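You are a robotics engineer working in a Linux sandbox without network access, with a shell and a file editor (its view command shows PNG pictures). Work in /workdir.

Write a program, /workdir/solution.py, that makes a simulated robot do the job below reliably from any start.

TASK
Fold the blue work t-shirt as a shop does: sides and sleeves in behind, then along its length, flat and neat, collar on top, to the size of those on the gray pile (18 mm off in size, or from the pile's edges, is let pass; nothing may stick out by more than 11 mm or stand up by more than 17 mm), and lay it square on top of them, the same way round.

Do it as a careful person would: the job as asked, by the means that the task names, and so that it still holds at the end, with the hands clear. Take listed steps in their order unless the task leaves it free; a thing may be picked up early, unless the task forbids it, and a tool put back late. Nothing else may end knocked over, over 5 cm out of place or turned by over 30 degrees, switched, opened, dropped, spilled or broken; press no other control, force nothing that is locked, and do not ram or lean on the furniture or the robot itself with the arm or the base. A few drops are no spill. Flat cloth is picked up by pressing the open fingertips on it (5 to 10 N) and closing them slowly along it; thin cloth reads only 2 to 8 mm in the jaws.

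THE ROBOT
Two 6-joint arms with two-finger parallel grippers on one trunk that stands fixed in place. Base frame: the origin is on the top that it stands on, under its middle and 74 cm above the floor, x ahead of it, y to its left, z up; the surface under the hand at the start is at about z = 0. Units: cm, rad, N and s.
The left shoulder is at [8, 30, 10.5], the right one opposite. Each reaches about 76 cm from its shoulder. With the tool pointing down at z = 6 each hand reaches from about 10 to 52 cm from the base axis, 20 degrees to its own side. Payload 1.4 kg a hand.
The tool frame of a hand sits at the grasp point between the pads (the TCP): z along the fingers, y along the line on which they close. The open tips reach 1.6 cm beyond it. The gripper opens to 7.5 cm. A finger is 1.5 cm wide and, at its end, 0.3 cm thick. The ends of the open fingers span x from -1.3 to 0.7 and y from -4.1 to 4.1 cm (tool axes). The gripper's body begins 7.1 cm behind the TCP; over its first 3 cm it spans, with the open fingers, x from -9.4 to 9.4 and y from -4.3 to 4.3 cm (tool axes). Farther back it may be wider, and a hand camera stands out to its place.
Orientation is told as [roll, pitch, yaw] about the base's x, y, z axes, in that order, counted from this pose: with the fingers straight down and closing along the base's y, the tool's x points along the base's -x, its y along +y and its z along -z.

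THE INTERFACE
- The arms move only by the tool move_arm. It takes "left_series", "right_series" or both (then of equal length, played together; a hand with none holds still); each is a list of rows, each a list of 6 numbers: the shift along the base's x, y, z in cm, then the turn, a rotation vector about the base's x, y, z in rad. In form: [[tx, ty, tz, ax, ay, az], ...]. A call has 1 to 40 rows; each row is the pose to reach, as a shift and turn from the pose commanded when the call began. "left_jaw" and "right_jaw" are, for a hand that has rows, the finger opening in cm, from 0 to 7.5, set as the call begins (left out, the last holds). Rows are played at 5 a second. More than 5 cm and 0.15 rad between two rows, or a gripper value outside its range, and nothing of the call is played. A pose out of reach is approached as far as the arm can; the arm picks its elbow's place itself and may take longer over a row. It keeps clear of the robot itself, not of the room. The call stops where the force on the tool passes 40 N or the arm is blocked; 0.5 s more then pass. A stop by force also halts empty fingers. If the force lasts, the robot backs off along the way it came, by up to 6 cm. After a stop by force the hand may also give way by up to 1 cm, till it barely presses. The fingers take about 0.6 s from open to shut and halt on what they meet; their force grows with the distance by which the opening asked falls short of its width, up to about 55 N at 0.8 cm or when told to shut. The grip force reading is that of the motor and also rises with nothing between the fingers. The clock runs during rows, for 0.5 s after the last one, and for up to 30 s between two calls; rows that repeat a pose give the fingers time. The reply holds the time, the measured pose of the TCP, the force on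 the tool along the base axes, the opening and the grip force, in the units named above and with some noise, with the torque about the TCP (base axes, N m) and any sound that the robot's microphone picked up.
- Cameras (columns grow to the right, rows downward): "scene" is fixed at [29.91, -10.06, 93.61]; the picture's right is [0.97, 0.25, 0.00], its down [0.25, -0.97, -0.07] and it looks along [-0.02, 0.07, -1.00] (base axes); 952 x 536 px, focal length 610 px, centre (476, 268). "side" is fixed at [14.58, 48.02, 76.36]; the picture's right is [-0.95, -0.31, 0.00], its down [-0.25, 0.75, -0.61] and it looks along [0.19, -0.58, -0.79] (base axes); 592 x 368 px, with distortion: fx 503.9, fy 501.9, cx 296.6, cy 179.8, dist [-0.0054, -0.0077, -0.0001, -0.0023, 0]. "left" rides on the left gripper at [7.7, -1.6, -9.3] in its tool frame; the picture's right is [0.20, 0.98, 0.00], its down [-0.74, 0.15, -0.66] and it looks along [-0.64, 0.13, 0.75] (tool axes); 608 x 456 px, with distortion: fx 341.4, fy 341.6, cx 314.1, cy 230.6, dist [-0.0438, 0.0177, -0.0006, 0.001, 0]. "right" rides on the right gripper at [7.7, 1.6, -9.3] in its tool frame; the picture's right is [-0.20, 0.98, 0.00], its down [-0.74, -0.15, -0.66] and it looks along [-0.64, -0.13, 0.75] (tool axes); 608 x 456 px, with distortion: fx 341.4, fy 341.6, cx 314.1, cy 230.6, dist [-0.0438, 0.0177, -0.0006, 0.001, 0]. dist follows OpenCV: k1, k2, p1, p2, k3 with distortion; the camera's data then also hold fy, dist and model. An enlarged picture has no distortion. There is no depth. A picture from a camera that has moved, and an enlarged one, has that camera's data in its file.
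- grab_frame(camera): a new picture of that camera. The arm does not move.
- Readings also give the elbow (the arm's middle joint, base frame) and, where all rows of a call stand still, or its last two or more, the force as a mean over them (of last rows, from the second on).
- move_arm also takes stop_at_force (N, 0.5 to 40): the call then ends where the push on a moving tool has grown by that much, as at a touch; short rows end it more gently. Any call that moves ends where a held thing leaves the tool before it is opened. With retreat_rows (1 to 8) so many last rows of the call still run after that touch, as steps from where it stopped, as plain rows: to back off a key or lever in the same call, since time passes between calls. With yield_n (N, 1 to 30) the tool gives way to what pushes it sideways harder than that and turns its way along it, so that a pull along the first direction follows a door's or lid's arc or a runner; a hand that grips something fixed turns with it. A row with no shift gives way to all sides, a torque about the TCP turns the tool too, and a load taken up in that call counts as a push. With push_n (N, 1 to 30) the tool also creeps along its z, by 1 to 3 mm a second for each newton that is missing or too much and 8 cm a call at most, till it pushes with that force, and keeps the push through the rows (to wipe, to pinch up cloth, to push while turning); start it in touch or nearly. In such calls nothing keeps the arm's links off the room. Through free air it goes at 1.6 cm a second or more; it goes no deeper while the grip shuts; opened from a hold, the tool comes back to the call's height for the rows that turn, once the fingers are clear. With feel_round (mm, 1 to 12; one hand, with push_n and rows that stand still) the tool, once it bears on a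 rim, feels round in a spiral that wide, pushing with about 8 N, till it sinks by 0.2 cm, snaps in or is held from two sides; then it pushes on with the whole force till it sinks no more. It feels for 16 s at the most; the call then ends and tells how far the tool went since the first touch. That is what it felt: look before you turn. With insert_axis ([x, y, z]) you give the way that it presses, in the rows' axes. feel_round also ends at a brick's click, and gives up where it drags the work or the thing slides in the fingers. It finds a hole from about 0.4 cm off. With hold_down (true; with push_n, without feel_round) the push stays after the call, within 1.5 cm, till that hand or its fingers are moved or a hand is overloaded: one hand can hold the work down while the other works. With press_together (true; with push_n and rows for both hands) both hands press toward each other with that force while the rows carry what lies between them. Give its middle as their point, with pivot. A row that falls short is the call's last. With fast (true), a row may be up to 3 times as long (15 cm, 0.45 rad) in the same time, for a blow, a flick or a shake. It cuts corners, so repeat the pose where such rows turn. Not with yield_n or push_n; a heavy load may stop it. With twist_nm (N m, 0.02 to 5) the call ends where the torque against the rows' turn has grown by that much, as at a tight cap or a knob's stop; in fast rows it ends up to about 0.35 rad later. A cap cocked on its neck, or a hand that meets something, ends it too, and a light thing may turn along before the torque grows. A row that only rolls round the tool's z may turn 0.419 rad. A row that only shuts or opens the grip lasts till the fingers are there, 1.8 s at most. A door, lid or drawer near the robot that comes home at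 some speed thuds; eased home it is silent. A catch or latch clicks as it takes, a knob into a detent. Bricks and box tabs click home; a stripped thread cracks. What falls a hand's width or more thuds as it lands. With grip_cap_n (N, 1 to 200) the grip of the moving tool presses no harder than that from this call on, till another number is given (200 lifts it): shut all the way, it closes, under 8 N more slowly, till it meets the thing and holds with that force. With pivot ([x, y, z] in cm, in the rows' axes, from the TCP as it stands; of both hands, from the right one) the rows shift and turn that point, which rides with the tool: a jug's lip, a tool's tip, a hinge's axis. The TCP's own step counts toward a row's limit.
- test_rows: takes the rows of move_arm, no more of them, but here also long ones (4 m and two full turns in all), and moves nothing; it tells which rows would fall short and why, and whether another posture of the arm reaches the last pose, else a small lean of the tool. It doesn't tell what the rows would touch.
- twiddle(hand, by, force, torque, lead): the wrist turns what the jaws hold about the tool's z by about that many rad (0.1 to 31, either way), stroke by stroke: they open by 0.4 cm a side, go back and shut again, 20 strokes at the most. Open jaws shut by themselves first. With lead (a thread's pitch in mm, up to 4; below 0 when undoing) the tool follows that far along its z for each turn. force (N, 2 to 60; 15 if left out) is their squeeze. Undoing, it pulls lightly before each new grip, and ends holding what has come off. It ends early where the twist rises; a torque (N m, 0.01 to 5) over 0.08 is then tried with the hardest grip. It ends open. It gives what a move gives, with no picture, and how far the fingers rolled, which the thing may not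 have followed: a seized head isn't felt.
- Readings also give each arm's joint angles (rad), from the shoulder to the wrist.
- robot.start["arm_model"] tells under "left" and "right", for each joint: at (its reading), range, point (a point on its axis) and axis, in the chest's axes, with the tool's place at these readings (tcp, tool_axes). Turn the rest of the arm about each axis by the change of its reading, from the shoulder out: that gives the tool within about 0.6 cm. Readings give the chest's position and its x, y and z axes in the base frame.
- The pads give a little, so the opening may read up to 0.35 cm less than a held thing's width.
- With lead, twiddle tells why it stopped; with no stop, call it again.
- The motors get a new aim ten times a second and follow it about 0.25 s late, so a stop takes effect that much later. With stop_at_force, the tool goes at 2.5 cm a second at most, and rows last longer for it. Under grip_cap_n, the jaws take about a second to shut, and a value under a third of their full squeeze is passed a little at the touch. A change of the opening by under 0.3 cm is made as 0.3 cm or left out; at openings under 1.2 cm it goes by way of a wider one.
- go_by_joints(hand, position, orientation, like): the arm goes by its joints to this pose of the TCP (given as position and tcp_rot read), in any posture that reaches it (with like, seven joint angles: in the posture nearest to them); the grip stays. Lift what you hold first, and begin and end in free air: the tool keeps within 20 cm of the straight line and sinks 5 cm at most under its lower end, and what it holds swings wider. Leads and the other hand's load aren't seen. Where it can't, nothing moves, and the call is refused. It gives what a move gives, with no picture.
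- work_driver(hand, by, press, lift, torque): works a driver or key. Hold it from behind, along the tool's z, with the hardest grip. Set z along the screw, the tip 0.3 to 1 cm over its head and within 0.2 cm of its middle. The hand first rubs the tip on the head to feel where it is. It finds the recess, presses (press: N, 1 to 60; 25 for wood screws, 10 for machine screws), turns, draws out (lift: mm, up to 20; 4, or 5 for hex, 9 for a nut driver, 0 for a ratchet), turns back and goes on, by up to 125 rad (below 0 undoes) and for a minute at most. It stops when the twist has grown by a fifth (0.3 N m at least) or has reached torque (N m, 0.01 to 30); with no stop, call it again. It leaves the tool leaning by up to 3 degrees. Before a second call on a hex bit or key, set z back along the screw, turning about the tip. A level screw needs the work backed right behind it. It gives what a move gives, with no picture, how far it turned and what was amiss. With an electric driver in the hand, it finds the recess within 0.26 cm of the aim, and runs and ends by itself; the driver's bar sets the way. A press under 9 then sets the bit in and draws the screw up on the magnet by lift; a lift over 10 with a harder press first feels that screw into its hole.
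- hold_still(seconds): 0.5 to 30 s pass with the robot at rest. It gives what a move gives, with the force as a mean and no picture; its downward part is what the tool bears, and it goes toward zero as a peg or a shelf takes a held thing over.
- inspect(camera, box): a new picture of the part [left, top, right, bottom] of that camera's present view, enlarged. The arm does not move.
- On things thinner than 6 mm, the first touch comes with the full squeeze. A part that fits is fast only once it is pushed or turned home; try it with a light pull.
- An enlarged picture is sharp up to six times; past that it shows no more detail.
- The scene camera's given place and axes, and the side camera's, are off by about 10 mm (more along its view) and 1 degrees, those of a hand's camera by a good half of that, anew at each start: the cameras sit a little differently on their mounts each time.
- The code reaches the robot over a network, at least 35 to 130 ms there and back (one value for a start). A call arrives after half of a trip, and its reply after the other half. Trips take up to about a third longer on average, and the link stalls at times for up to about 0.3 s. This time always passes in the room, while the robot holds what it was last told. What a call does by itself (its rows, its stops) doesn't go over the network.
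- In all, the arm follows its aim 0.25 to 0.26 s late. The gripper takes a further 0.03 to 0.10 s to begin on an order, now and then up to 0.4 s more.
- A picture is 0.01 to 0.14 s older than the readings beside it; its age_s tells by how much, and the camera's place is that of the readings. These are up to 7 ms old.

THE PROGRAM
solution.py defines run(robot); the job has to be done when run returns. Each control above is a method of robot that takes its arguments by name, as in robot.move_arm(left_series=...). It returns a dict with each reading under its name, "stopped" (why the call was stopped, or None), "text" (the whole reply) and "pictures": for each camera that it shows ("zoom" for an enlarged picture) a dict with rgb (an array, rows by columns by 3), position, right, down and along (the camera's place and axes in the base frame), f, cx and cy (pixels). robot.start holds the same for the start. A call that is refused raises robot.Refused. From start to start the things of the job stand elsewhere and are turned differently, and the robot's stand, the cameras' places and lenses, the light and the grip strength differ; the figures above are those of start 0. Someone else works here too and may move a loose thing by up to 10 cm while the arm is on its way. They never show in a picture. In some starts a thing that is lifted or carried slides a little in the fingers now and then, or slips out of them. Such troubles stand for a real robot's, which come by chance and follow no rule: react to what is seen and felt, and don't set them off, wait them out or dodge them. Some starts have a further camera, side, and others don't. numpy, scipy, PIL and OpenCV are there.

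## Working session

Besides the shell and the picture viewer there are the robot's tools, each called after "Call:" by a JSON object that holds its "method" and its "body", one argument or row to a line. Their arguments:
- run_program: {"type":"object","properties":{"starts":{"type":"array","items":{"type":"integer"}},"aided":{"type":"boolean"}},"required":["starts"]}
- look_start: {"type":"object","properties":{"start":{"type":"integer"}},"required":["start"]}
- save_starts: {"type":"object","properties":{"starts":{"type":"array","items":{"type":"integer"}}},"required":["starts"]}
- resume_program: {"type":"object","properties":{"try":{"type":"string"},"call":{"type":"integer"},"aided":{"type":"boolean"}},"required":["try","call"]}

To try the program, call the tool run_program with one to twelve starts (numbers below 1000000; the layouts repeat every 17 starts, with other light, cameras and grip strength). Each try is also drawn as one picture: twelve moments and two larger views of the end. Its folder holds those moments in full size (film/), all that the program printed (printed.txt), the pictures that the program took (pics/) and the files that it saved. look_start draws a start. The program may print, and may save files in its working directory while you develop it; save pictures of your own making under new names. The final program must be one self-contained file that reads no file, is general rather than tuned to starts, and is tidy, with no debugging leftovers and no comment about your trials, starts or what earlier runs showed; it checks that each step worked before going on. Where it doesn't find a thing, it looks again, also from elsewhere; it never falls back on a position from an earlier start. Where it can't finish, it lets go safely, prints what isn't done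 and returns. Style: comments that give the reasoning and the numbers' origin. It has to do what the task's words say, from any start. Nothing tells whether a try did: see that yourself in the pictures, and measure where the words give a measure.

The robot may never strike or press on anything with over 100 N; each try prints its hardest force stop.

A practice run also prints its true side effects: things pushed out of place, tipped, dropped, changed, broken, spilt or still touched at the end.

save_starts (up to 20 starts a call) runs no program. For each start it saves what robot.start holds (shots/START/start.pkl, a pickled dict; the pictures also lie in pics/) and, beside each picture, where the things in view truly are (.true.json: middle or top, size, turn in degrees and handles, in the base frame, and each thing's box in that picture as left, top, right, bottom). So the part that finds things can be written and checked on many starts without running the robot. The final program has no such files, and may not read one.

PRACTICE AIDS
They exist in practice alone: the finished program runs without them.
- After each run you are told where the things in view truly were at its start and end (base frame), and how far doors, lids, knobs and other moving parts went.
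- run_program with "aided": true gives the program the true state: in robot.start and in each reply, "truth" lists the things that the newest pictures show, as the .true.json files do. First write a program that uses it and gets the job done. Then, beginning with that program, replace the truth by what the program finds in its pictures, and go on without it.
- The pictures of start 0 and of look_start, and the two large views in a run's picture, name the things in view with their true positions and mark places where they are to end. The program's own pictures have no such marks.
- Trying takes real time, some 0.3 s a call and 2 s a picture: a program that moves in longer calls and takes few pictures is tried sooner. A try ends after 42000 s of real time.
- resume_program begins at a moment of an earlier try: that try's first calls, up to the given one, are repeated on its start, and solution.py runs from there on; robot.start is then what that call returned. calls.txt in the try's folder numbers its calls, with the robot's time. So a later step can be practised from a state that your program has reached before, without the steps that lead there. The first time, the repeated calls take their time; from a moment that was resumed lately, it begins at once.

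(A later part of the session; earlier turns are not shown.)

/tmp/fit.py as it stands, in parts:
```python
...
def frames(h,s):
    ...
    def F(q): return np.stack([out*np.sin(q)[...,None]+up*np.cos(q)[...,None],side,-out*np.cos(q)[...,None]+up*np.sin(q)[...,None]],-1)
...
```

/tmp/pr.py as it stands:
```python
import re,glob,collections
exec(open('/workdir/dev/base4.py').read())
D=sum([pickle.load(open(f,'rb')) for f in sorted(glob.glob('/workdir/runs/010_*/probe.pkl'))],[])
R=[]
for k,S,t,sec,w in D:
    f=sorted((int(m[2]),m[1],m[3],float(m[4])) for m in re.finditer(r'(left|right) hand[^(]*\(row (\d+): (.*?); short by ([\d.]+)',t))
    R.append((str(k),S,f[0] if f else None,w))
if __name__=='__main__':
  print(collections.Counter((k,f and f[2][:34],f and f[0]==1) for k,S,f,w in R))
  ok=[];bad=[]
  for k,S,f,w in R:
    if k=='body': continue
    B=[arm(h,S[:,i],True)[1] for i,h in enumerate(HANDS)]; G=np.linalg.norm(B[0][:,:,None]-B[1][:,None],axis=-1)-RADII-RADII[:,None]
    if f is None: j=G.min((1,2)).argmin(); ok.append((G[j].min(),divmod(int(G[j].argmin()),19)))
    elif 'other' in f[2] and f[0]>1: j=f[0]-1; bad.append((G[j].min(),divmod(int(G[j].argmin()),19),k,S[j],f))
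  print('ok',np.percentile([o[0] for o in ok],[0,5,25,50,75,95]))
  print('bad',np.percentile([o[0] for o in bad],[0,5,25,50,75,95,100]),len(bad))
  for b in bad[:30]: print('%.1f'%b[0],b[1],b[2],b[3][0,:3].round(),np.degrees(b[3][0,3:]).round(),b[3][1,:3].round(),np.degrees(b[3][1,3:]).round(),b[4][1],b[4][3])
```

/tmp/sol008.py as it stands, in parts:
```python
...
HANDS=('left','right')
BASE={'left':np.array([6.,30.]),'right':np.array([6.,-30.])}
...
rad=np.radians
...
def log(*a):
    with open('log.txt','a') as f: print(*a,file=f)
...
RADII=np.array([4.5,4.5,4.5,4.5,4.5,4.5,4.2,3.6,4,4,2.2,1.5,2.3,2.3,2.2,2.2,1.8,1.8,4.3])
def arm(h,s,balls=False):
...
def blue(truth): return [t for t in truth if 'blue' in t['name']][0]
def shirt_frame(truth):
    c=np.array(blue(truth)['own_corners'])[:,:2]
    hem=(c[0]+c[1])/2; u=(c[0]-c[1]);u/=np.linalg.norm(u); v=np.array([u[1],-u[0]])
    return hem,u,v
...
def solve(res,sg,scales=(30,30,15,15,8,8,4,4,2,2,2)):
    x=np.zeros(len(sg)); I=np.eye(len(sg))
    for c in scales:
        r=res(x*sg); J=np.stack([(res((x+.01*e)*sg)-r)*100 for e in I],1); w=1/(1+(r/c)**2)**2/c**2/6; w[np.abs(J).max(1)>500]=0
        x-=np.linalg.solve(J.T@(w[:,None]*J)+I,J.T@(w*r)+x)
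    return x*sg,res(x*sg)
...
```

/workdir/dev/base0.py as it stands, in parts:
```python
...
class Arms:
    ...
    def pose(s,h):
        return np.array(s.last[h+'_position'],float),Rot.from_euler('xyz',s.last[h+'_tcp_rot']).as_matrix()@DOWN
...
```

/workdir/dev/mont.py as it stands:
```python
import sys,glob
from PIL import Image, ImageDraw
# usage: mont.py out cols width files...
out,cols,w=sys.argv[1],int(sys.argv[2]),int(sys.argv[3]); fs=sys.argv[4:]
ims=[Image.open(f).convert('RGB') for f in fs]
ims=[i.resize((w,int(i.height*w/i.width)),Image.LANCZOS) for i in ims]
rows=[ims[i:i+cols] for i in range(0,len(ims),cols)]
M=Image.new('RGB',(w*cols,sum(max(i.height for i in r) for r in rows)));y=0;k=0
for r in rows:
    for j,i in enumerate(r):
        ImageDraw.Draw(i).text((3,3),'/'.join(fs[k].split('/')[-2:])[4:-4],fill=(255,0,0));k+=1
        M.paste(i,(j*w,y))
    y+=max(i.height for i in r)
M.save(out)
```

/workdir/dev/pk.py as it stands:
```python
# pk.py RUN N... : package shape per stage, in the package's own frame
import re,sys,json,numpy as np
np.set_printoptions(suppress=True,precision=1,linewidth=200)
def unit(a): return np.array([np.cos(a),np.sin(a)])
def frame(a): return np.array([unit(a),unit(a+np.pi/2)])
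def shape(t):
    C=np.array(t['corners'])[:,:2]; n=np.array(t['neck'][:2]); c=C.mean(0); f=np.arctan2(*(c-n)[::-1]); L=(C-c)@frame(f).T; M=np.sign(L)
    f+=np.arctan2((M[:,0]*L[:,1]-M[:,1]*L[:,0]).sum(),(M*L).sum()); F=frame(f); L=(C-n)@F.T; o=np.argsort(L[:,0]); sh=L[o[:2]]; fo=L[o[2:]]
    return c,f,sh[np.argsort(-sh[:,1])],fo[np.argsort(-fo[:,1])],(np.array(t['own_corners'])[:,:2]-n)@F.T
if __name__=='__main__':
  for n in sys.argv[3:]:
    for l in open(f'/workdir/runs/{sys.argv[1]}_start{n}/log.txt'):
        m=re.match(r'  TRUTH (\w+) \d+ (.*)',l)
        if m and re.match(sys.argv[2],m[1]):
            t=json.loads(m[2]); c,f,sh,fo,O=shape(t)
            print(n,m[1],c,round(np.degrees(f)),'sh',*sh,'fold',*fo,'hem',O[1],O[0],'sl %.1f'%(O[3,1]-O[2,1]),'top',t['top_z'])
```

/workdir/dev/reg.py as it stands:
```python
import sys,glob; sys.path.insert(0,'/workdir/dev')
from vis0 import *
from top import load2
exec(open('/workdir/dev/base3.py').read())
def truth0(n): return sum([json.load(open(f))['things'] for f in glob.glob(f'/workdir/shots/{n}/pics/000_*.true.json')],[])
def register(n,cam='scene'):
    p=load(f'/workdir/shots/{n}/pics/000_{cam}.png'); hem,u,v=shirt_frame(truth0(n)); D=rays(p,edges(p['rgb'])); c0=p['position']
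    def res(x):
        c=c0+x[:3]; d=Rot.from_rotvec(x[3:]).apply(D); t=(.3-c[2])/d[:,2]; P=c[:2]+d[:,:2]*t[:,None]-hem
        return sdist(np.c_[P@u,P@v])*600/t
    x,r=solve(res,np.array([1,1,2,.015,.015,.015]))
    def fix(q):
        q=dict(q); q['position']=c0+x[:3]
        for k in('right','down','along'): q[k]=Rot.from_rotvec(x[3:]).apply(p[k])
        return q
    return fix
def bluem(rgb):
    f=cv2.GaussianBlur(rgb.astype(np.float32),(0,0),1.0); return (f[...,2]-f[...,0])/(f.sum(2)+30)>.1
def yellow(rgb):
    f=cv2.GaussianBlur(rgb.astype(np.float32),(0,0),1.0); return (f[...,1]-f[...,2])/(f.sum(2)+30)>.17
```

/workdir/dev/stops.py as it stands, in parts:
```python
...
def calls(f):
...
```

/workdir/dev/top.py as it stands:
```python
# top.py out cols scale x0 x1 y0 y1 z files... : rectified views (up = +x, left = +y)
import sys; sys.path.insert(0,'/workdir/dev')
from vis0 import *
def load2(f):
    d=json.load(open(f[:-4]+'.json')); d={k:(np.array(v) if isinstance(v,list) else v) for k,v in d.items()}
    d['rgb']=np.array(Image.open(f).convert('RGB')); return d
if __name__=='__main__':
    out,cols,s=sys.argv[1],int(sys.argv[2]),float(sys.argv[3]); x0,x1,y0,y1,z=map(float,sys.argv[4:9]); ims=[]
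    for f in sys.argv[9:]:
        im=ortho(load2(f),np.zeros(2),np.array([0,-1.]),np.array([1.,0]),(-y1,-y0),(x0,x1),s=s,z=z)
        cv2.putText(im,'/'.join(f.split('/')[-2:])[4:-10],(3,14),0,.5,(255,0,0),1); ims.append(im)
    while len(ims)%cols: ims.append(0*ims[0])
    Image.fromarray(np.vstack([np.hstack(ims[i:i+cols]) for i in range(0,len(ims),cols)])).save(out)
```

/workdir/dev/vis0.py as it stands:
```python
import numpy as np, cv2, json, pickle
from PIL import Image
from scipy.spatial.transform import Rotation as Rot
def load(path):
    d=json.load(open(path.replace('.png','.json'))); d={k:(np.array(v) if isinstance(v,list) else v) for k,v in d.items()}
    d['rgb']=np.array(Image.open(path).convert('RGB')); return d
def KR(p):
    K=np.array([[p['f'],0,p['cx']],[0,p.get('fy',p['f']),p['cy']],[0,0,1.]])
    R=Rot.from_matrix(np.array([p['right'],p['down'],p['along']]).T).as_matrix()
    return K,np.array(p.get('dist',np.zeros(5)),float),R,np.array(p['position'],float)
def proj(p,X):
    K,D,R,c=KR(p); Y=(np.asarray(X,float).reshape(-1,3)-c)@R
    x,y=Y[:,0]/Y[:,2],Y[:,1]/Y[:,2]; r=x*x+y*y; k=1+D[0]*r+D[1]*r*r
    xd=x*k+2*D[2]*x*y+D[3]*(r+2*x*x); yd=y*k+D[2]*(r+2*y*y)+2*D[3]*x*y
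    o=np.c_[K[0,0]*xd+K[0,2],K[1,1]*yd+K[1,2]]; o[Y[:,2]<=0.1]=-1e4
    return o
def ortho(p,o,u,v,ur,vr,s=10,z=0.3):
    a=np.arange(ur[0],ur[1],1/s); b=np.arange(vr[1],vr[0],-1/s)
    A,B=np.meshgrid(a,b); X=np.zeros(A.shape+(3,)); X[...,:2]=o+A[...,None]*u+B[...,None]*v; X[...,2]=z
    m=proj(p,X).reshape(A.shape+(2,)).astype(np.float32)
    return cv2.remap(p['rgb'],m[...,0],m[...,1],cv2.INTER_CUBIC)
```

```bash
cd /workdir; for n in 1 7 8 16; do echo == $n; grep -A1 "\] d close " runs/008_start$n/log.txt | tail -1 | sed 's/F \[.*\] w/w/';  grep "^DRAG\|expect\|^STATE" runs/008_start$n/log.txt | cut -c1-75| tr -s ' ' | tr '\n' ' ' | sed 's/DRAG/\n/g; s/STATE/\nS/g'; echo; done; grep -A2 "\] c leg" runs/008_start{16,7}/log.txt -h | cut -c1-60 | tr -s ' ' | paste - - - - | sed 's/real=[^\t]*//'; python3 dev/pk.py 008 'b9|c9' 3 11 | tr -s ' '; grep -A2 "\] c \(close\|leg\)" runs/008_start{3,11}/log.txt -h | sed 's/err.* w/w/' | tr -s ' ' | paste - - - - | sed 's/real=[^\t]*//'; grep "TRUTH c[23]" runs/008_start{16,7,3,11}/log.txt -h | sed 's/"centre": [^]]*\],//; s/"lies_open"//; s/, /,/g; s/"[a-z_]*"://g'
```

```text
== 1
     left [18.02 14.85  0.73] [ 9. -2.  1.] err [ 0.85 -1.02  0.56] [-0.1 -2.2  0.9] w 0.91 g 39.1

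 0 c [-27.81 -25.32] f 79.2 gb [8.47 7.25]  expect f 4.2 
 1 c [-17.46 -15.99] f 15.7 gb [8.81 7.1 ]  expect f 6.3 
 2 c [-7.65 -7.32] f 11.8 gb [7.54 6.11]  expect f -0.0 
 3 c [-4.78 -4.01] f 5.8 gb [8.9 6.16]  expect f 9.7 
 4 c [-2.61 -2.34] f 7.2 gb [9.14 7.59]  expect f 0.0 
 5 c [-0.73 0.01] f -2.3 gb [9.33 7.61] 
S 0 [ 0.09 -0.26] -5.4 [[10.9, -11.7], [12.5, 9.2], [-8.6, 11.2], [-11. 
S 1 [ 0.23 -0.23] -5.1 [[11.4, -11.5], [12.6, 9.2], [-8.6, 11.2], [-11. 
S pushed [ 0.23 -0.23] -5.1 [[11.4, -11.5], [12.6, 9.2], [-8.6, 11.2],  
== 7
     left [21.19 19.31  1.74] [ 45. -10.  -4.] err [ 1.13 -0.09  0.86] [-2.4 -9.7 -4.5] w 0.65 g 39.5

 0 c [-23.98 -21.51] f 77.9 gb [8.38 6.21]  expect f 27.8 
 1 c [-18.41 -13.94] f 26.1 gb [7.58 5.24]  expect f 9.0 
 2 c [-12.8 -9.06] f 7.3 gb [8.39 6.08]  expect f 0.0 
 3 c [-12.61 -8.97] f 7.6 gb [8.22 5.47]  expect f 2.6 
 4 c [-3.46 -4.04] f 5.9 gb [9.93 7.03]  expect f 0.0 
 5 c [-0.06 -2.12] f 2.4 gb [9.88 7.28] 
S 0 [ 0.43 -2.08] 0.9 [[11.4, -11.8], [11.0, 7.7], [-9.4, 11.0], [-8.5, 
S 1 [ 0.41 -1.84] 0.6 [[11.5, -11.7], [10.9, 7.7], [-9.5, 10.9], [-8.5, 
S 2 [ 0.42 -1.9 ] 0.6 [[11.5, -12.0], [10.8, 7.8], [-9.5, 10.9], [-8.4, 
S pushed [ 0.42 -1.9 ] 0.6 [[11.5, -12.0], [10.8, 7.8], [-9.5, 10.9], [ 
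== 8
     left [22.5  19.46  0.79] [67. -3. -1.] err [ 1.14 -0.52  0.57] [ 0.4 -2.7 -0.9] w 0.63 g 46.1

 0 c [-26.77 -16.97] f 61.9 gb [6.59 7.3 ]  expect f -4.0 
 1 c [-23.72 -11.25] f 8.9 gb [11.68 2.77]  expect f 18.5 
 2 c [-9.49 -3.55] f -8.4 gb [6.5 7.83]  expect f -0.0 
 3 c [-3.66 -5.9 ] f 0.4 gb [7.31 8.91]  expect f 7.8 
 4 c [-1.55 -3.19] f 12.8 gb [8.3 9.75]  expect f 0.0 
 5 c [ 1.59 -0.48] f 5.7 gb [7.59 9.23]  expect f -0.0 
S 0 [1.18 0.45] 4.8 [[13.7, -8.2], [10.7, 10.7], [-9.1, 11.5], [-7.9, - 
S 1 [1.18 0.45] 4.8 [[13.7, -8.2], [10.7, 10.7], [-9.1, 11.5], [-7.9, - 
S 2 [1.14 0.38] 5.1 [[13.7, -8.2], [10.7, 10.7], [-9.2, 11.3], [-7.9, - 
S pushed [1.14 0.38] 5.1 [[13.7, -8.2], [10.7, 10.7], [-9.2, 11.3], [-7 
S pat [1.19 0.46] 5.2 [[13.7, -8.2], [10.9, 11.0], [-9.2, 11.3], [-7.9, 
S pat [1.19 0.46] 5.2 [[13.7, -8.2], [10.9, 11.0], [-9.2, 11.3], [-7.9, 
== 16
     left [21.41 16.83  1.7 ] [ 47. -32. -25.] err [1.44 0.79 0.68] [ -3.3 -32.  -24.7] w 0.66 g 39.7

 0 c [-26.7 -23.22] f 70.8 gb [9.15 6.41]  expect f 15.2 
 1 c [-25.24 -17.66] f 45.9 gb [8.47 4.64]  expect f 7.1 
 2 c [-10.77 -7.22] f 10.4 gb [8.56 5.82]  expect f -0.0 
 3 c [-4.73 -5. ] f 10.5 gb [9.12 6.09]  expect f 17.2 
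 4 c [-1.78 -1.58] f 20.1 gb [9.01 6.41]  expect f 0.0 
 5 c [-0.07 -1.19] f 6.8 gb [9.32 6.31]  expect f -0.0 
S 0 [ 0.49 -1.04] 3.9 [[13.6, -9.7], [9.8, 8.8], [-9.2, 8.6], [-9.6, -1 
S 1 [ 0.66 -1.22] 4.8 [[13.6, -9.7], [9.8, 8.8], [-9.2, 8.6], [-8.9, -1 
S pushed [ 0.66 -1.22] 4.8 [[13.6, -9.7], [9.8, 8.8], [-9.2, 8.6], [-8. 
[54] c leg0 t=56.8 	 left [ 39.36 -20.13 14.62] [ 5. -44. 1.] err [-0.6 	 right [ 22.32 -22.55 14.85] [5. 3. 7.] err [ 0.1 3.0	--
[59] c leg1 t=57.9 	 left [ 39.4 -20.36 14.39] [ 6. -44. -0.] err [ 2.8	 right [ 21.86 -20.84 14.64] [5. 3. 6.] err [ 3. -35	--
[64] c leg2 t=61.6 	 left [36.66 19.12 3.11] [ 4. -19. -6.] err [ 0.1 -0	 right [18.52 18.44 2.66] [ 4. -2. 5.] err [0.3 0.23 	--
[54] c leg0 t=61.1 	 left [ 39.06 -23.98 15.85] [ 4. -49. 1.] err [ 0.07	 right [ 21.98 -25.62 16.55] [3. 4. 8.] err [ 0. 0.2	--
[59] c leg1 t=63.5 	 left [36.77 16.85 11.02] [ 3. -20. -10.] err [-0.11 0	 right [19.64 12.82 13.1 ] [3. 8. 7.] err [-0.23 -2.46 	--
[64] c leg2 t=64.9 	 left [36.67 17.2 9.99] [ 3. -19. -10.] err [-0.3 -2	 right [19.8 13.21 12.02] [3. 7. 6.] err [ 0.43 -6.05 	
3 b9 [ 30.2 -12.6] 77 sh [1.1 9.8] [ 0.6 -8.3] fold [46.3 11.4] [46.5 -9.6] hem [47. 5.4] [46.8 -2.7] sl 7.1 top 2.6
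3 c9 [33.7 4.9] 77 sh [ 2.6 16.3] [ 3.9 -11.6] fold [21.7 10.5] [21.7 -7.2] hem [4. 4.7] [-0.2 -3.9] sl -2.7 top 4.7
11 b9 [29.4 -4.4] 90 sh [ 0.8 10.7] [ 1.4 -11.1] fold [46.5 10. ] [ 47.5 -12. ] hem [45.4 5.3] [47.5 -8. ] sl 5.0 top 2.2
11 c9 [29.4 8.4] 95 sh [ 1.9 10.8] [ 2.8 -15.1] fold [25.6 8.2] [ 25.4 -13.4] hem [10.1 3.4] [14.7 -9.3] sl 0.1 top 4.9
[51] c close t=68.2 	 left [ 22.04 -10.48 0.33] [-9. -0. 9.] w 0.17 g 36.6	 right [ 38.28 -15.57 0.46] [-11. -0. -10.] w 0.55 g 36.9	--
[54] c leg0 t=71.8 	 left [ 19.03 -23.44 19.31] [ -8. -39. 7.] w 0.17 g 36.2	 right [ 35.14 -29.18 19.21] [-11. 22. 6.] w 0.53 g 35.9	--
[59] c leg1 t=74.1 	 left [26.25 10. 13.11] [ -8. -32. 4.] w 0.17 g 36.2	 right [41.96 4.26 13.09] [-11. 23. -1.] w 0.53 g 35.9	--
[64] c leg2 t=76.7 	 left [26.49 14.05 3.31] [ -8. -33. 4.] w 0.17 g 36.0	 right [43.3 8.61 3.11] [-11. 21. -1.] w 0.53 g 36.0	--
[51] c close t=54.7 	 left [38. -3.52 1.12] [ -0. -5. -10.] w 0.5 g 48.9	 right [21.58 -4.37 0.6 ] [-3. -1. 20.] w 0.5 g 48.8	--
[54] c leg0 t=58.7 	 left [ 38.05 -23.04 18.57] [ 1. -56. -6.] w 0.43 g 46.5	 right [ 21.6 -25.2 17.64] [-2. 8. 13.] w 0.47 g 47.0	--
[59] c leg1 t=60.3 	 left [41.16 -2.72 14.73] [ -4. -37. -8.] w 0.43 g 47.0	 right [22.77 0.05 13.75] [-2. 3. 6.] w 0.47 g 46.9	--
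[64] c leg2 t=62.2 	 left [36.56 16.06 11.01] [ 1. -22. -16.] w 0.43 g 46.2	 right [21.8 11.55 11.91] [-2. 9. 6.] w 0.47 g 47.3	
  TRUTH c2 58 {  [[41.6,-31.6,0.6],[42.8,-10.4,0.4],[21.3,-10.2,1.0],[22.6,-32.9,1.3]], 17.3, [[36.2,-10.2,0.2],[27.5,-10.4,0.1],[34.9,-23.0,1.3],[30.2,-20.8,0.7]],: 0.27, [32.5,-32.5,0.2]}
  TRUTH c3 63 {  [[42.6,-10.9,0.6],[21.1,-9.8,0.7],[21.4,-32.4,1.3],[41.1,-30.5,0.6]], 16.5, [[36.0,-10.4,0.2],[27.5,-10.5,0.2],[33.9,-22.7,0.7],[29.9,-21.2,0.1]],: 0.27, [31.3,-32.0,0.2]}
  TRUTH c2 58 {  [[41.9,-35.1,0.3],[39.8,-13.4,0.2],[20.0,-14.1,0.2],[19.9,-34.8,0.1]], 18.8, [[33.1,-14.5,0.2],[26.7,-14.7,0.2],[32.2,-26.1,0.3],[30.5,-22.8,0.1]],: 0.27, [31.2,-36.0,0.2]}
  TRUTH c3 63 {  [[43.4,3.5,0.8],[38.4,17.9,12.7],[18.9,13.1,11.6],[17.5,0.0,0.8]], 14.7, [[32.0,10.5,0.2],[26.1,10.0,0.2],[30.8,4.4,0.2],[29.7,5.5,0.2]],: 0.23, [30.8,-0.7,0.2]}
  TRUTH c2 58 {  [[39.2,-18.7,0.4],[20.2,-13.3,0.2],[14.9,-30.0,0.6],[37.2,-35.1,1.6]], 21.2, [[32.7,-19.7,0.2],[24.7,-16.6,0.2],[25.4,-24.9,0.1],[28.4,-26.0,2.1]],: 0.22, [27.4,-33.8,0.2]}
  TRUTH c3 63 {  [[43.8,4.6,8.9],[25.4,9.5,9.0],[17.5,-1.9,0.3],[43.9,-7.4,1.1]], 15.0, [[36.3,-8.7,0.7],[29.1,-2.7,0.1],[29.3,-4.1,0.9],[32.4,-2.5,0.8]],: 0.22, [32.9,-7.8,0.5]}
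  TRUTH c2 58 {  [[39.4,-13.1,1.2],[19.3,-15.1,0.9],[16.2,-33.5,0.5],[37.5,-36.2,0.7]], 19.4, [[35.7,-14.4,0.2],[23.5,-17.9,0.2],[30.3,-28.3,0.1],[29.8,-21.0,0.2]],: 0.26, [26.7,-35.6,0.2]}
  TRUTH c3 63 {  [[42.9,0.4,0.3],[22.1,2.8,4.0],[16.6,-12.0,0.2],[41.4,-16.3,0.7]], 15.0, [[38.6,-0.9,0.2],[25.2,-4.9,0.1],[31.3,-8.9,0.3],[31.4,-7.4,0.1]],: 0.25, [26.7,-15.7,0.2]}
```

```bash
cd /workdir; cat > /tmp/fit3.py <<'E'
import sys; sys.path.insert(0,'/tmp')
from fit import *
def feats(h,s):
    B=arm(h,s,True)[1]; F,q3=frames(h,s)
    own=np.hypot(*(B[:,:2]-BASE[h]).T); pole=np.hypot(*B[:,:2].T)-RADII
    U=np.vstack([np.linspace(F[1][0],F[2][0],12),np.linspace(np.r_[BASE[h],0],np.r_[BASE[h],8],4)]); d=np.linalg.norm(B[:,None]-U,axis=-1).min(1)
    return np.array([d[10],d[16:18].min(),d[6:10].min(),d[12:14].min(),pole[6:].min(),pole[:6].min(),F[2][0][0],q3])
bad=[];ok=[]
for k,S,f,w in R:
    if f and f[0]>3 and 'body' in f[2]:
        i=HANDS.index(f[1]); bad.append(feats(f[1],S[f[0]-2,i])); ok.append(feats(f[1],S[f[0]-4,i]))
bad=np.array(bad); ok=np.array(ok); print(np.percentile(ok,[0,2,10],axis=0)); print(np.percentile(bad,[0,10,30,50,70,90],axis=0))
lim=np.array([7.8,9,10,8,8,7.8,-9,-9]); un=(bad>lim).all(1); print(un.sum(),len(bad)); print(bad[un])
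st=lambda *x: np.r_[x[:3],rad(x[3:])]
for x in (18,20,22,24): print(x,feats('right',st(x,-26,5,96,-30,0)),feats('right',st(x,-28,2,96,-15,0)))
E
timeout 200 python3 /tmp/fit3.py; head -c 900 runs/009_start0/log.txt
```

```text
[[  4.96   4.99   8.97   7.5    2.4    5.08 -12.29   0.24]
 [  5.17   6.39   9.83   9.19   6.2    6.79 -11.12   0.46]
 [  6.26   7.72  10.49  11.35  10.02   8.48  -8.17   0.73]]
[[  4.5    3.74   7.72   6.85   0.95   4.28 -13.75   0.26]
 [  5.31   6.42   9.29  10.22  10.88   7.86  -9.01   0.78]
 [  6.55   7.89  10.54  12.37  17.13  15.34  -3.6    1.05]
 [  8.72   9.87  11.71  13.99  23.17  20.88   0.94   1.16]
 [ 12.76  12.57  13.61  17.68  29.56  24.17   5.     1.29]
 [ 30.74  38.09  28.96  35.17  34.63  25.99   9.18   1.44]]
34 233
[[30.89 39.64 29.84 37.5  11.49  8.97 10.49  0.77]
 [10.06 11.69 10.67 13.59 36.44 15.46  9.53  0.91]
 [27.22 33.84 27.39 32.53 13.12  7.89 10.73  1.17]
 [11.22 10.23 11.35 13.79 10.52 13.89  3.53  1.09]
 [34.04 39.64 29.59 36.12 13.7   7.94  9.62  0.81]
 [12.8   9.26 12.13 12.22 38.47 21.19  5.05  1.21]
 [33.78 42.27 31.14 39.74 10.8   9.75 10.4   0.49]
 [15.1  11.53 11.71  9.86 13.22 16.76  1.47  1.04]
 [35.11 42.78 31.13 39.6  10.94  7.86  9.34  0.49]
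 [14.54  9.01 11.14 11.46 34.48 10.83 -4.57  1.18]
 [12.24 10.59 10.65 11.68 21.16 23.53 -5.91  1.07]
 [30.18 34.53 27.54 31.96 15.2   7.99 10.58  1.15]
 [26.35 30.86 26.16 29.64 14.95  7.86 10.99  1.35]
 [12.65 11.49 10.05  9.67 34.28 17.16 -8.15  0.98]
 [12.92  9.06 10.65 10.15 35.34 19.23 -1.1   1.16]
 [13.76 10.51 10.61  9.42 30.25 25.25 -6.25  1.07]
 [33.03 39.49 29.56 36.34 12.89  7.98  9.75  0.82]
 [ 7.83 10.34 10.64 13.18 35.05 14.34 -6.18  1.03]
 [16.37 13.77 12.32 10.21 38.44 13.47 -0.82  0.91]
 [11.14 10.53 11.25 11.91 16.72 22.03 -2.97  1.05]
 [15.61 11.43 10.5   9.8  13.1  24.02 -8.64  1.  ]
 [36.12 43.4  31.74 40.13  9.17  8.    8.86  0.26]
 [ 8.08  9.1  12.04 15.73 13.59 14.71  3.22  1.23]
 [17.   11.23 15.41 15.32 41.35 25.19  6.03  1.24]
 [32.12 40.7  30.55 38.5  11.55  9.16 10.34  0.62]
 [29.43 37.91 29.12 36.1  12.62  7.82 10.12  0.9 ]
 [33.2  38.08 28.92 34.66 14.04  7.86  9.86  0.93]
 [14.64  9.34 13.15 12.45 38.58 22.72  4.42  1.29]
 [16.8  10.61 14.26 13.91 38.89 28.77  6.89  1.21]
 [15.23  9.25 10.79 10.45 14.08 24.17 -8.93  1.14]
 [ 9.92  9.48 10.22 13.2  24.47 24.24 -2.79  1.13]
 [10.34 11.76 16.12 18.12 10.47 10.24  6.92  1.27]
 [ 8.23 12.49 11.14 13.54 13.87 19.21  0.01  0.88]
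 [32.45 41.06 30.37 38.36 13.63  9.43 11.16  0.66]]
18 [ 6.85  9.28  7.81  9.38 14.85 20.98 -0.06  1.16] [10.81  9.23  8.16  8.74 22.14 23.22 -7.47  1.07]
20 [ 9.25 10.71  9.22 10.28 17.51 21.83 -3.81  1.04] [12.09 11.16  9.98  9.97 23.18 23.93 -7.43  0.98]
22 [11.1  12.29 10.79 11.42 20.05 22.42 -6.01  0.94] [13.4  12.94 11.86 11.38 24.33 24.78 -6.52  0.91]
24 [12.63 13.99 12.48 12.74 22.36 22.97 -6.85  0.84] [14.89 14.64 13.77 12.93 25.58 25.28 -5.07  0.84]
({'stopped': None, 'text': "right hand would fall short: row 13, 14, 15, 16, 17, 18, 19 (row 13: the arm would meet the robot's body; short by 0.9 cm and 0.0 rad; no clear posture reaches the last pose from here)", 'right hand would fall short': "row 13, 14, 15, 16, 17, 18, 19 (row 13: the arm would meet the robot's body; short by 0.9 cm and 0.0 rad; no clear posture reaches the last pose from here)", 'truth': [{'name': 'blue work t-shirt', 'centre': [35.4, -9.2, 0.2], 'corners': [[65.3, -13.8, 0.3], [45.9, 20.8, 0.2], [10.8, 10.8, 0.3], [12.5, -28.9, 0.3]], 'top_z': 0.8, 'own_corners': [[45.9, 20.8, 0.2], [10.8, 10.8, 0.3], [12.5, -28.9, 0.3], [65.3, -13.8, 0.3]], 'lies_open': 1.0, 'neck': [41.6, -30.7, 0.2]}, {'name': 'folded gray t-shirt', 'centre': [43.9, 37.5, 3.1], 'size': [21.5, 24.4, 2.1], 'yaw': 80.0, 'tilt': 0, 'foot_top_z': [2.1, 4.1]}, {'name': 'folded gray t-shirt', 'centre'
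```

```bash
cd /workdir; grep -B3 "leant" runs/*/log.txt | sed 's/err.*//; s/real.*//; s/log.txt//; s/runs.//' | tr -s ' ' | cut -c1-100 | head -36; cat > /tmp/q.py <<'E'
import sys,glob; sys.path.insert(0,'/tmp'); sys.path.insert(0,'/workdir/dev')
from fit import frames
from stops import *
o=[]
for f in glob.glob('/workdir/runs/00[4-8]*/log.txt'):
  try: C=calls(f)
  except Exception as e: continue
  for c in C:
    for h in c['E']:
        E=frames(h,c['S'][h])[0][2][0]; o.append((round(E[0],1),f[14:-8],c['tag'],h,str(c['S'][h][:3]),str(c['E'][h]),c['text'][:50]))
for x in sorted(o)[:12]: print(*x)
E
python3 /tmp/q.py; python3 dev/mont.py /tmp/a.png 3 600 shots/{0,3,8}/pics/000_side.png
```

```text
007_start4/-[63] c park t=64.8 
007_start4/- left [39.96 23.76 9.7 ] [ -4. -12. -6.] 
007_start4/- right [23.36 17.62 7.93] [10. 14. 10.] 
007_start4/: TEXT ['the right forearm leant on something, up to 9 N']
--
008_start11/-[64] c leg2 t=62.2 
008_start11/- left [36.56 16.06 11.01] [ 1. -22. -16.] 
008_start11/- right [21.8 11.55 11.91] [-2. 9. 6.] 
008_start11/: TEXT ['the left forearm leant on something, up to 7 N']
--
008_start11/- !! d above L 0.18@9:6 R 0.08@0:3 gap -1.3@11 n 12
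008_start11/-[74] d above t=68.1 
008_start11/- left [18.67 17.5 4.51] [47. -0. -2.] 
008_start11/: TEXT ['the left forearm leant on something, up to 9 N']
--
008_start11/- !! d close L 0.25@0:6 R 0.08@0:3 gap -1.5@0 n 1
008_start11/-[78] d close t=75.6 
008_start11/- left [18.15 17.61 4.28] [47. 1. -2.] 
008_start11/: TEXT ['the left forearm leant on something, up to 4 N']
--
008_start2/-[59] c leg1 t=60.1 
008_start2/- left [38.23 15.39 12.75] [ 0. -27. -9.] 
008_start2/- right [21.98 13.02 14.27] [-1. 14. 7.] 
008_start2/: TEXT ['the right forearm leant on something, up to 11 N']
--
008_start2/-[64] c leg2 t=61.4 
008_start2/- left [38.27 15.56 12.53] [ 1. -27. -9.] 
008_start2/- right [22.03 12.56 13.8 ] [-1. 12. 6.] 
008_start2/: TEXT ['the right forearm leant on something, up to 10 N', 'stops so far: 1', 'stopped i
-5.1 008_start11 b open right [ 19.95 -25.82   1.69] [ 0.75 -0.03  0.19] 
-4.9 008_start11 b leg1 right [ 31.37 -29.74   1.5 ] [0.03 0.11 0.  ] 
-4.7 008_start11 b leg2 right [ 20.03 -25.76   1.7 ] [0.83 0.03 0.2 ] 
-4.6 005_start13 c leg2 left [25.12 40.76 26.53] [-0.02 -0.11  0.03] 
-4.6 008_start15 b leg1 right [ 31.53 -30.6    1.43] [-0.07  0.02 -0.07] 
-4.3 008_start15 b open right [ 19.04 -27.18   1.53] [-0.17 -0.1  -0.05] 
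-4.2 005_start5 c leg2 left [25.1  40.23 26.07] [-0.02 -0.53 -0.43] 
-4.2 008_start8 b open right [ 23.44 -24.09   1.76] [-0.02 -0.09  0.01] 
-4.1 005_start13 a leg1 right [ 24.86 -26.58   1.5 ] [0.12 0.11 0.  ] 
-4.1 005_start13 a open right [ 24.84 -26.57   1.48] [ 0.1   0.11 -0.02] 
-4.1 005_start8 a leg1 right [ 22.4  -28.75   1.63] [0.33 0.2  0.13] 
-3.9 005_start2 b leg1 right [ 28.64 -27.18   1.51] [0.08 0.07 0.01] 
```

View /tmp/a.png

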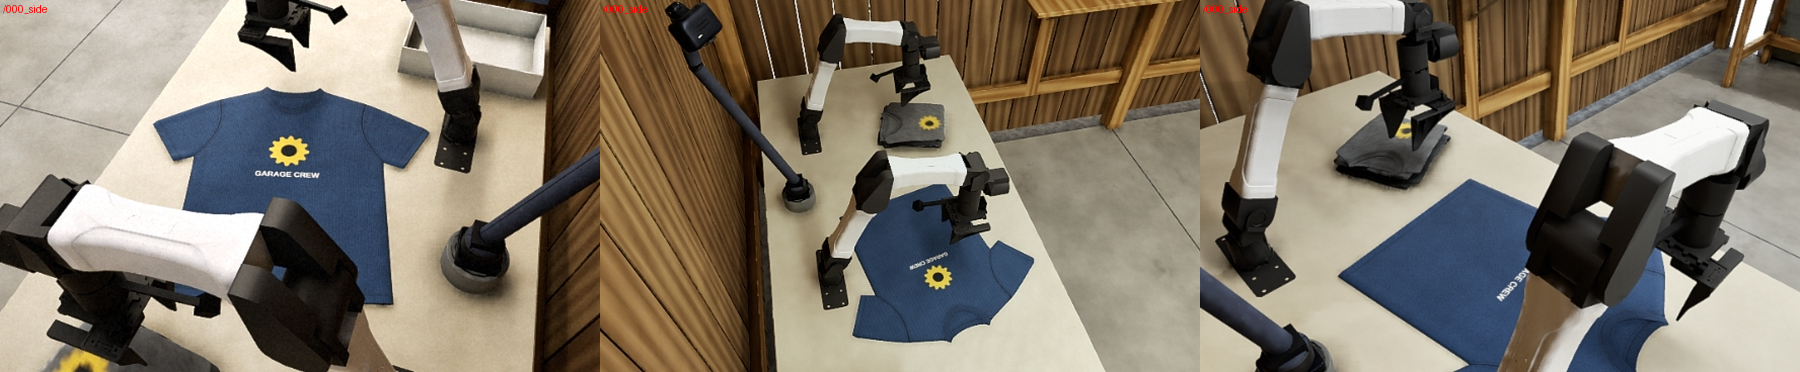

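```bash
cd /workdir; python3 dev/mont.py /tmp/a.png 5 380 runs/008_start1/{d0,d1,d4,d5,d7}_left.jpg runs/008_start7/{d0,d1,d4,d6,d7}_left.jpg runs/008_start1/{d3,d4,d5,d6,d7}_right.jpg runs/008_start1/{w,v}_{left,right}.jpg runs/008_start3/v_right.jpg
```

```text
(no output)
```

View /tmp/a.png

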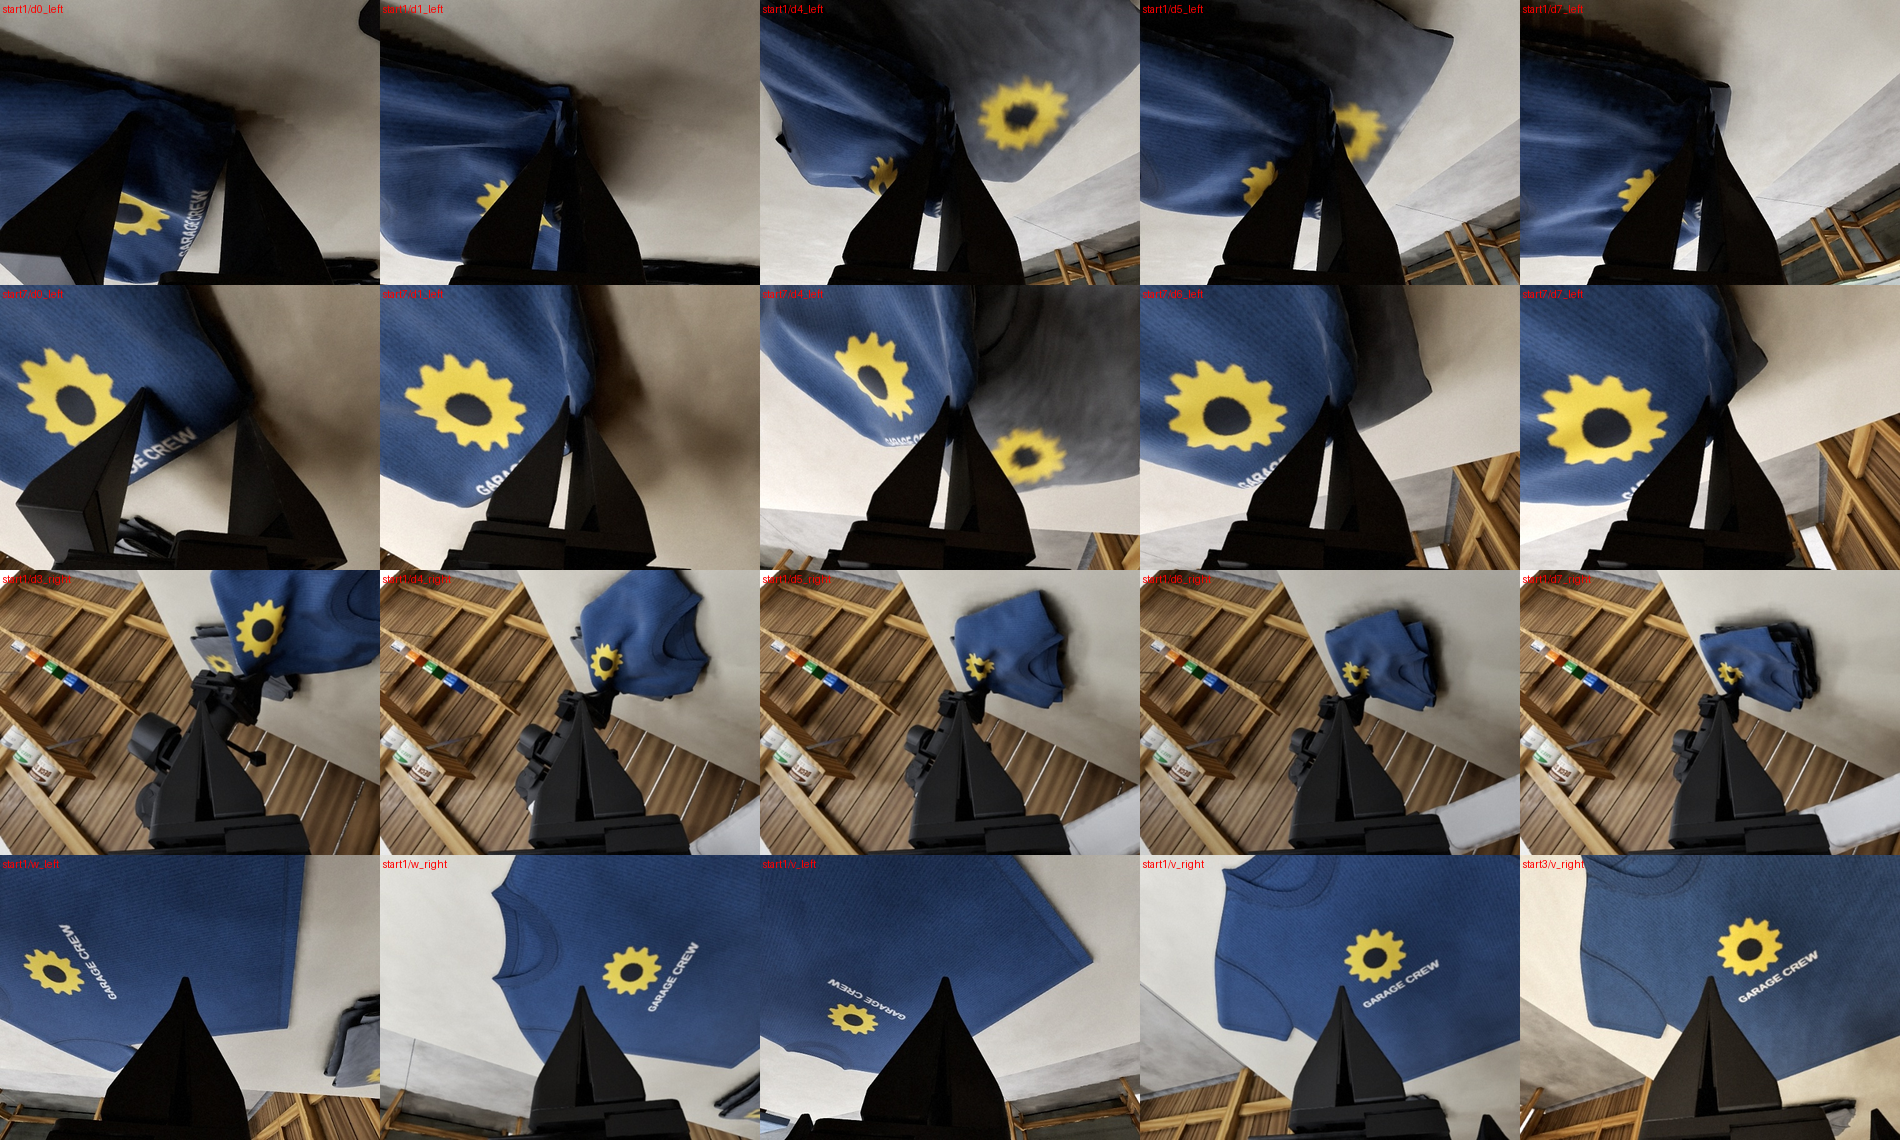

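```bash
mkdir -p /workdir/src; cd /workdir; cat > src/1_base.py <<'E'
import cv2
import numpy as np
from scipy.linalg import block_diag
from scipy.ndimage import map_coordinates
from scipy.spatial.transform import Rotation

HANDS = ("left", "right")
LEFT, RIGHT = 0, 1
rad = np.radians


class GiveUp(Exception):
    """The job cannot go on; the text says why."""


# ---------------------------------------------------------------- plane geometry
# A pose is (x, y, heading).  Its own axes are (along the heading, to the left of it).

def unit(angle):
    return np.stack([np.cos(angle), np.sin(angle)], -1)


def heading(vector):
    return np.arctan2(vector[..., 1], vector[..., 0])


def wrap(angle):
    return (angle + np.pi) % (2 * np.pi) - np.pi


def axes(angle):
    return np.array([unit(angle), unit(angle + np.pi / 2)])


def to_base(pose, points):
    return pose[:2] + np.asarray(points, float) @ axes(pose[2])


def to_own(pose, points):
    return (np.asarray(points, float) - pose[:2]) @ axes(pose[2]).T


def outside(polygon, points):
    """Distance of each point from an anticlockwise polygon, negative within it."""
    side = np.roll(polygon, -1, 0) - polygon
    reach = points[:, None] - polygon
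    along = np.clip((reach * side).sum(-1) / ((side * side).sum(-1) + 1e-9), 0, 1)
    distance = np.linalg.norm(reach - along[..., None] * side, axis=-1).min(1)
    winding = wrap(np.diff(heading(reach), append=heading(reach[:, :1]))).sum(1)
    return np.where(abs(winding) > np.pi, -distance, distance)


def robust_fit(residuals, spread, widths):
    """Parameters (prior: 0 +- spread) that bring the residuals, in pixels, to zero.

    Each pass ignores what lies well beyond its width, so the fit goes from coarse to fine.
    Neighbouring edge points err together, so six of them count as one.
    """
    spread = np.asarray(spread, float)
    x, eye = np.zeros(len(spread)), np.eye(len(spread))
    for width in widths:
        now = residuals(x * spread)
        slope = np.stack([(residuals((x + 0.01 * e) * spread) - now) * 100 for e in eye], 1)
        weight = 1 / (1 + (now / width) ** 2) ** 2 / width ** 2 / 6
        x -= np.linalg.solve(slope.T @ (weight[:, None] * slope) + eye, slope.T @ (weight * now) + x)
    return x * spread, residuals(x * spread)


E
cat > /tmp/q.py <<'E'
import sys; sys.path.insert(0,'/workdir/dev')
from reg import *
for n in range(17):
    T=truth0(n); hem,u,v=shirt_frame(T); G=[t for t in T if 'gray' in t['name']]; U=[t for t in G if t['centre'][2]>2][0]; L=[t for t in G if t['centre'][2]<2]
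    pa=rad(U['yaw']-90); F=np.array([unit(pa),unit(pa+np.pi/2)]); c=np.array(blue(T)['own_corners'])[:,:2]
    p=load(f'/workdir/shots/{n}/pics/000_scene.png')
    print(n,'hem',hem,'f %.0f'%np.degrees(heading(-v)),'w %.1f'%np.linalg.norm(c[0]-c[1]),'pile',U['centre'][:2],U['yaw']-90,(F@(np.array(L[0]['centre'][:2])-U['centre'][:2]),L[0]['yaw']-U['yaw']) if L else '','cam',p['position'].round())
E
python3 /tmp/q.py | tr -s ' '; python3 dev/mont.py /tmp/a.png 4 476 runs/008_start{0,2,3,6,14,15,10,11}/w_scene.jpg
```

```text
0 hem [28.35 15.8 ] f 106 w 36.5 pile [43.9, 37.5] -10.0 (array([-0.96, 0.24]), -2.0) cam [ 30. -10. 94.]
1 hem [25.6 15.85] f 109 w 36.5 pile [43.7, 41.5] 19.0 (array([-1.27, -0.94]), -3.0) cam [ 6. -8. 91.]
2 hem [34.4 15.3] f 99 w 36.4 pile [48.3, 37.5] 7.0 (array([-1.31, -0.85]), -3.0) cam [34. 18. 92.]
3 hem [28.95 -6.2 ] f 102 w 36.5 pile [42.9, 24.5] -14.0 (array([-0.9 , -0.12]), -3.0) cam [23. -6. 96.]
4 hem [30.3 13.1] f 104 w 36.5 pile [45.8, 37.7] -7.0 (array([-0.94, 0.29]), -3.0) cam [ 4. -10. 90.]
5 hem [28.6 15.6] f 106 w 36.5 pile [41.1, 38.7] 12.0 (array([-1.35, -1.04]), -3.0) cam [22. 16. 92.]
6 hem [32.45 -5.3 ] f 98 w 36.4 pile [37.7, 22.2] -21.0 (array([-0.83, -0.64]), -3.0) cam [15. 14. 94.]
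7 hem [35.15 14. ] f 99 w 36.5 pile [44.1, 41.0] 19.0 (array([-1.27, -0.94]), -3.0) cam [14. 4. 93.]
8 hem [32.5 18.3] f 100 w 36.5 pile [44.6, 41.4] 28.0 (array([-0.91, -0.42]), -2.0) cam [24. -6. 94.]
9 hem [27.15 15.35] f 107 w 36.6 pile [39.1, 40.1] -6.0 (array([-1.03, 0.19]), -3.0) cam [ 29. -18. 92.]
10 hem [32.35 13.85] f 102 w 36.4 pile [36.2, 38.5] -22.0 (array([-0.87, -0.78]), -3.0) cam [31. -9. 94.]
11 hem [25.65 13.65] f 109 w 36.4 pile [45.2, 38.1] 0.0 (array([-0.9, -0.4]), -3.0) cam [10. -6. 93.]
12 hem [35. 19.05] f 99 w 36.4 pile [41.9, 39.7] 15.0 (array([-1.4 , -0.97]), -3.0) cam [11. 15. 91.]
13 hem [35.7 19.6] f 96 w 36.4 pile [45.8, 36.9] -7.0 (array([-0.93, 0.19]), -3.0) cam [14. -2. 93.]
14 hem [25.8 14.75] f 109 w 36.5 pile [46.9, 41.0] -14.0 (array([-0.92, -0.02]), -2.0) cam [34. -1. 94.]
15 hem [34.5 15.15] f 97 w 36.5 pile [47.3, 43.0] -5.0 (array([-0.91, 0.02]), -3.0) cam [-5. 2. 88.]
16 hem [34.4 18.15] f 97 w 36.5 pile [42.9, 43.2] 26.0 (array([-0.98, -0.41]), -3.0) cam [ 7. 1. 92.]
```

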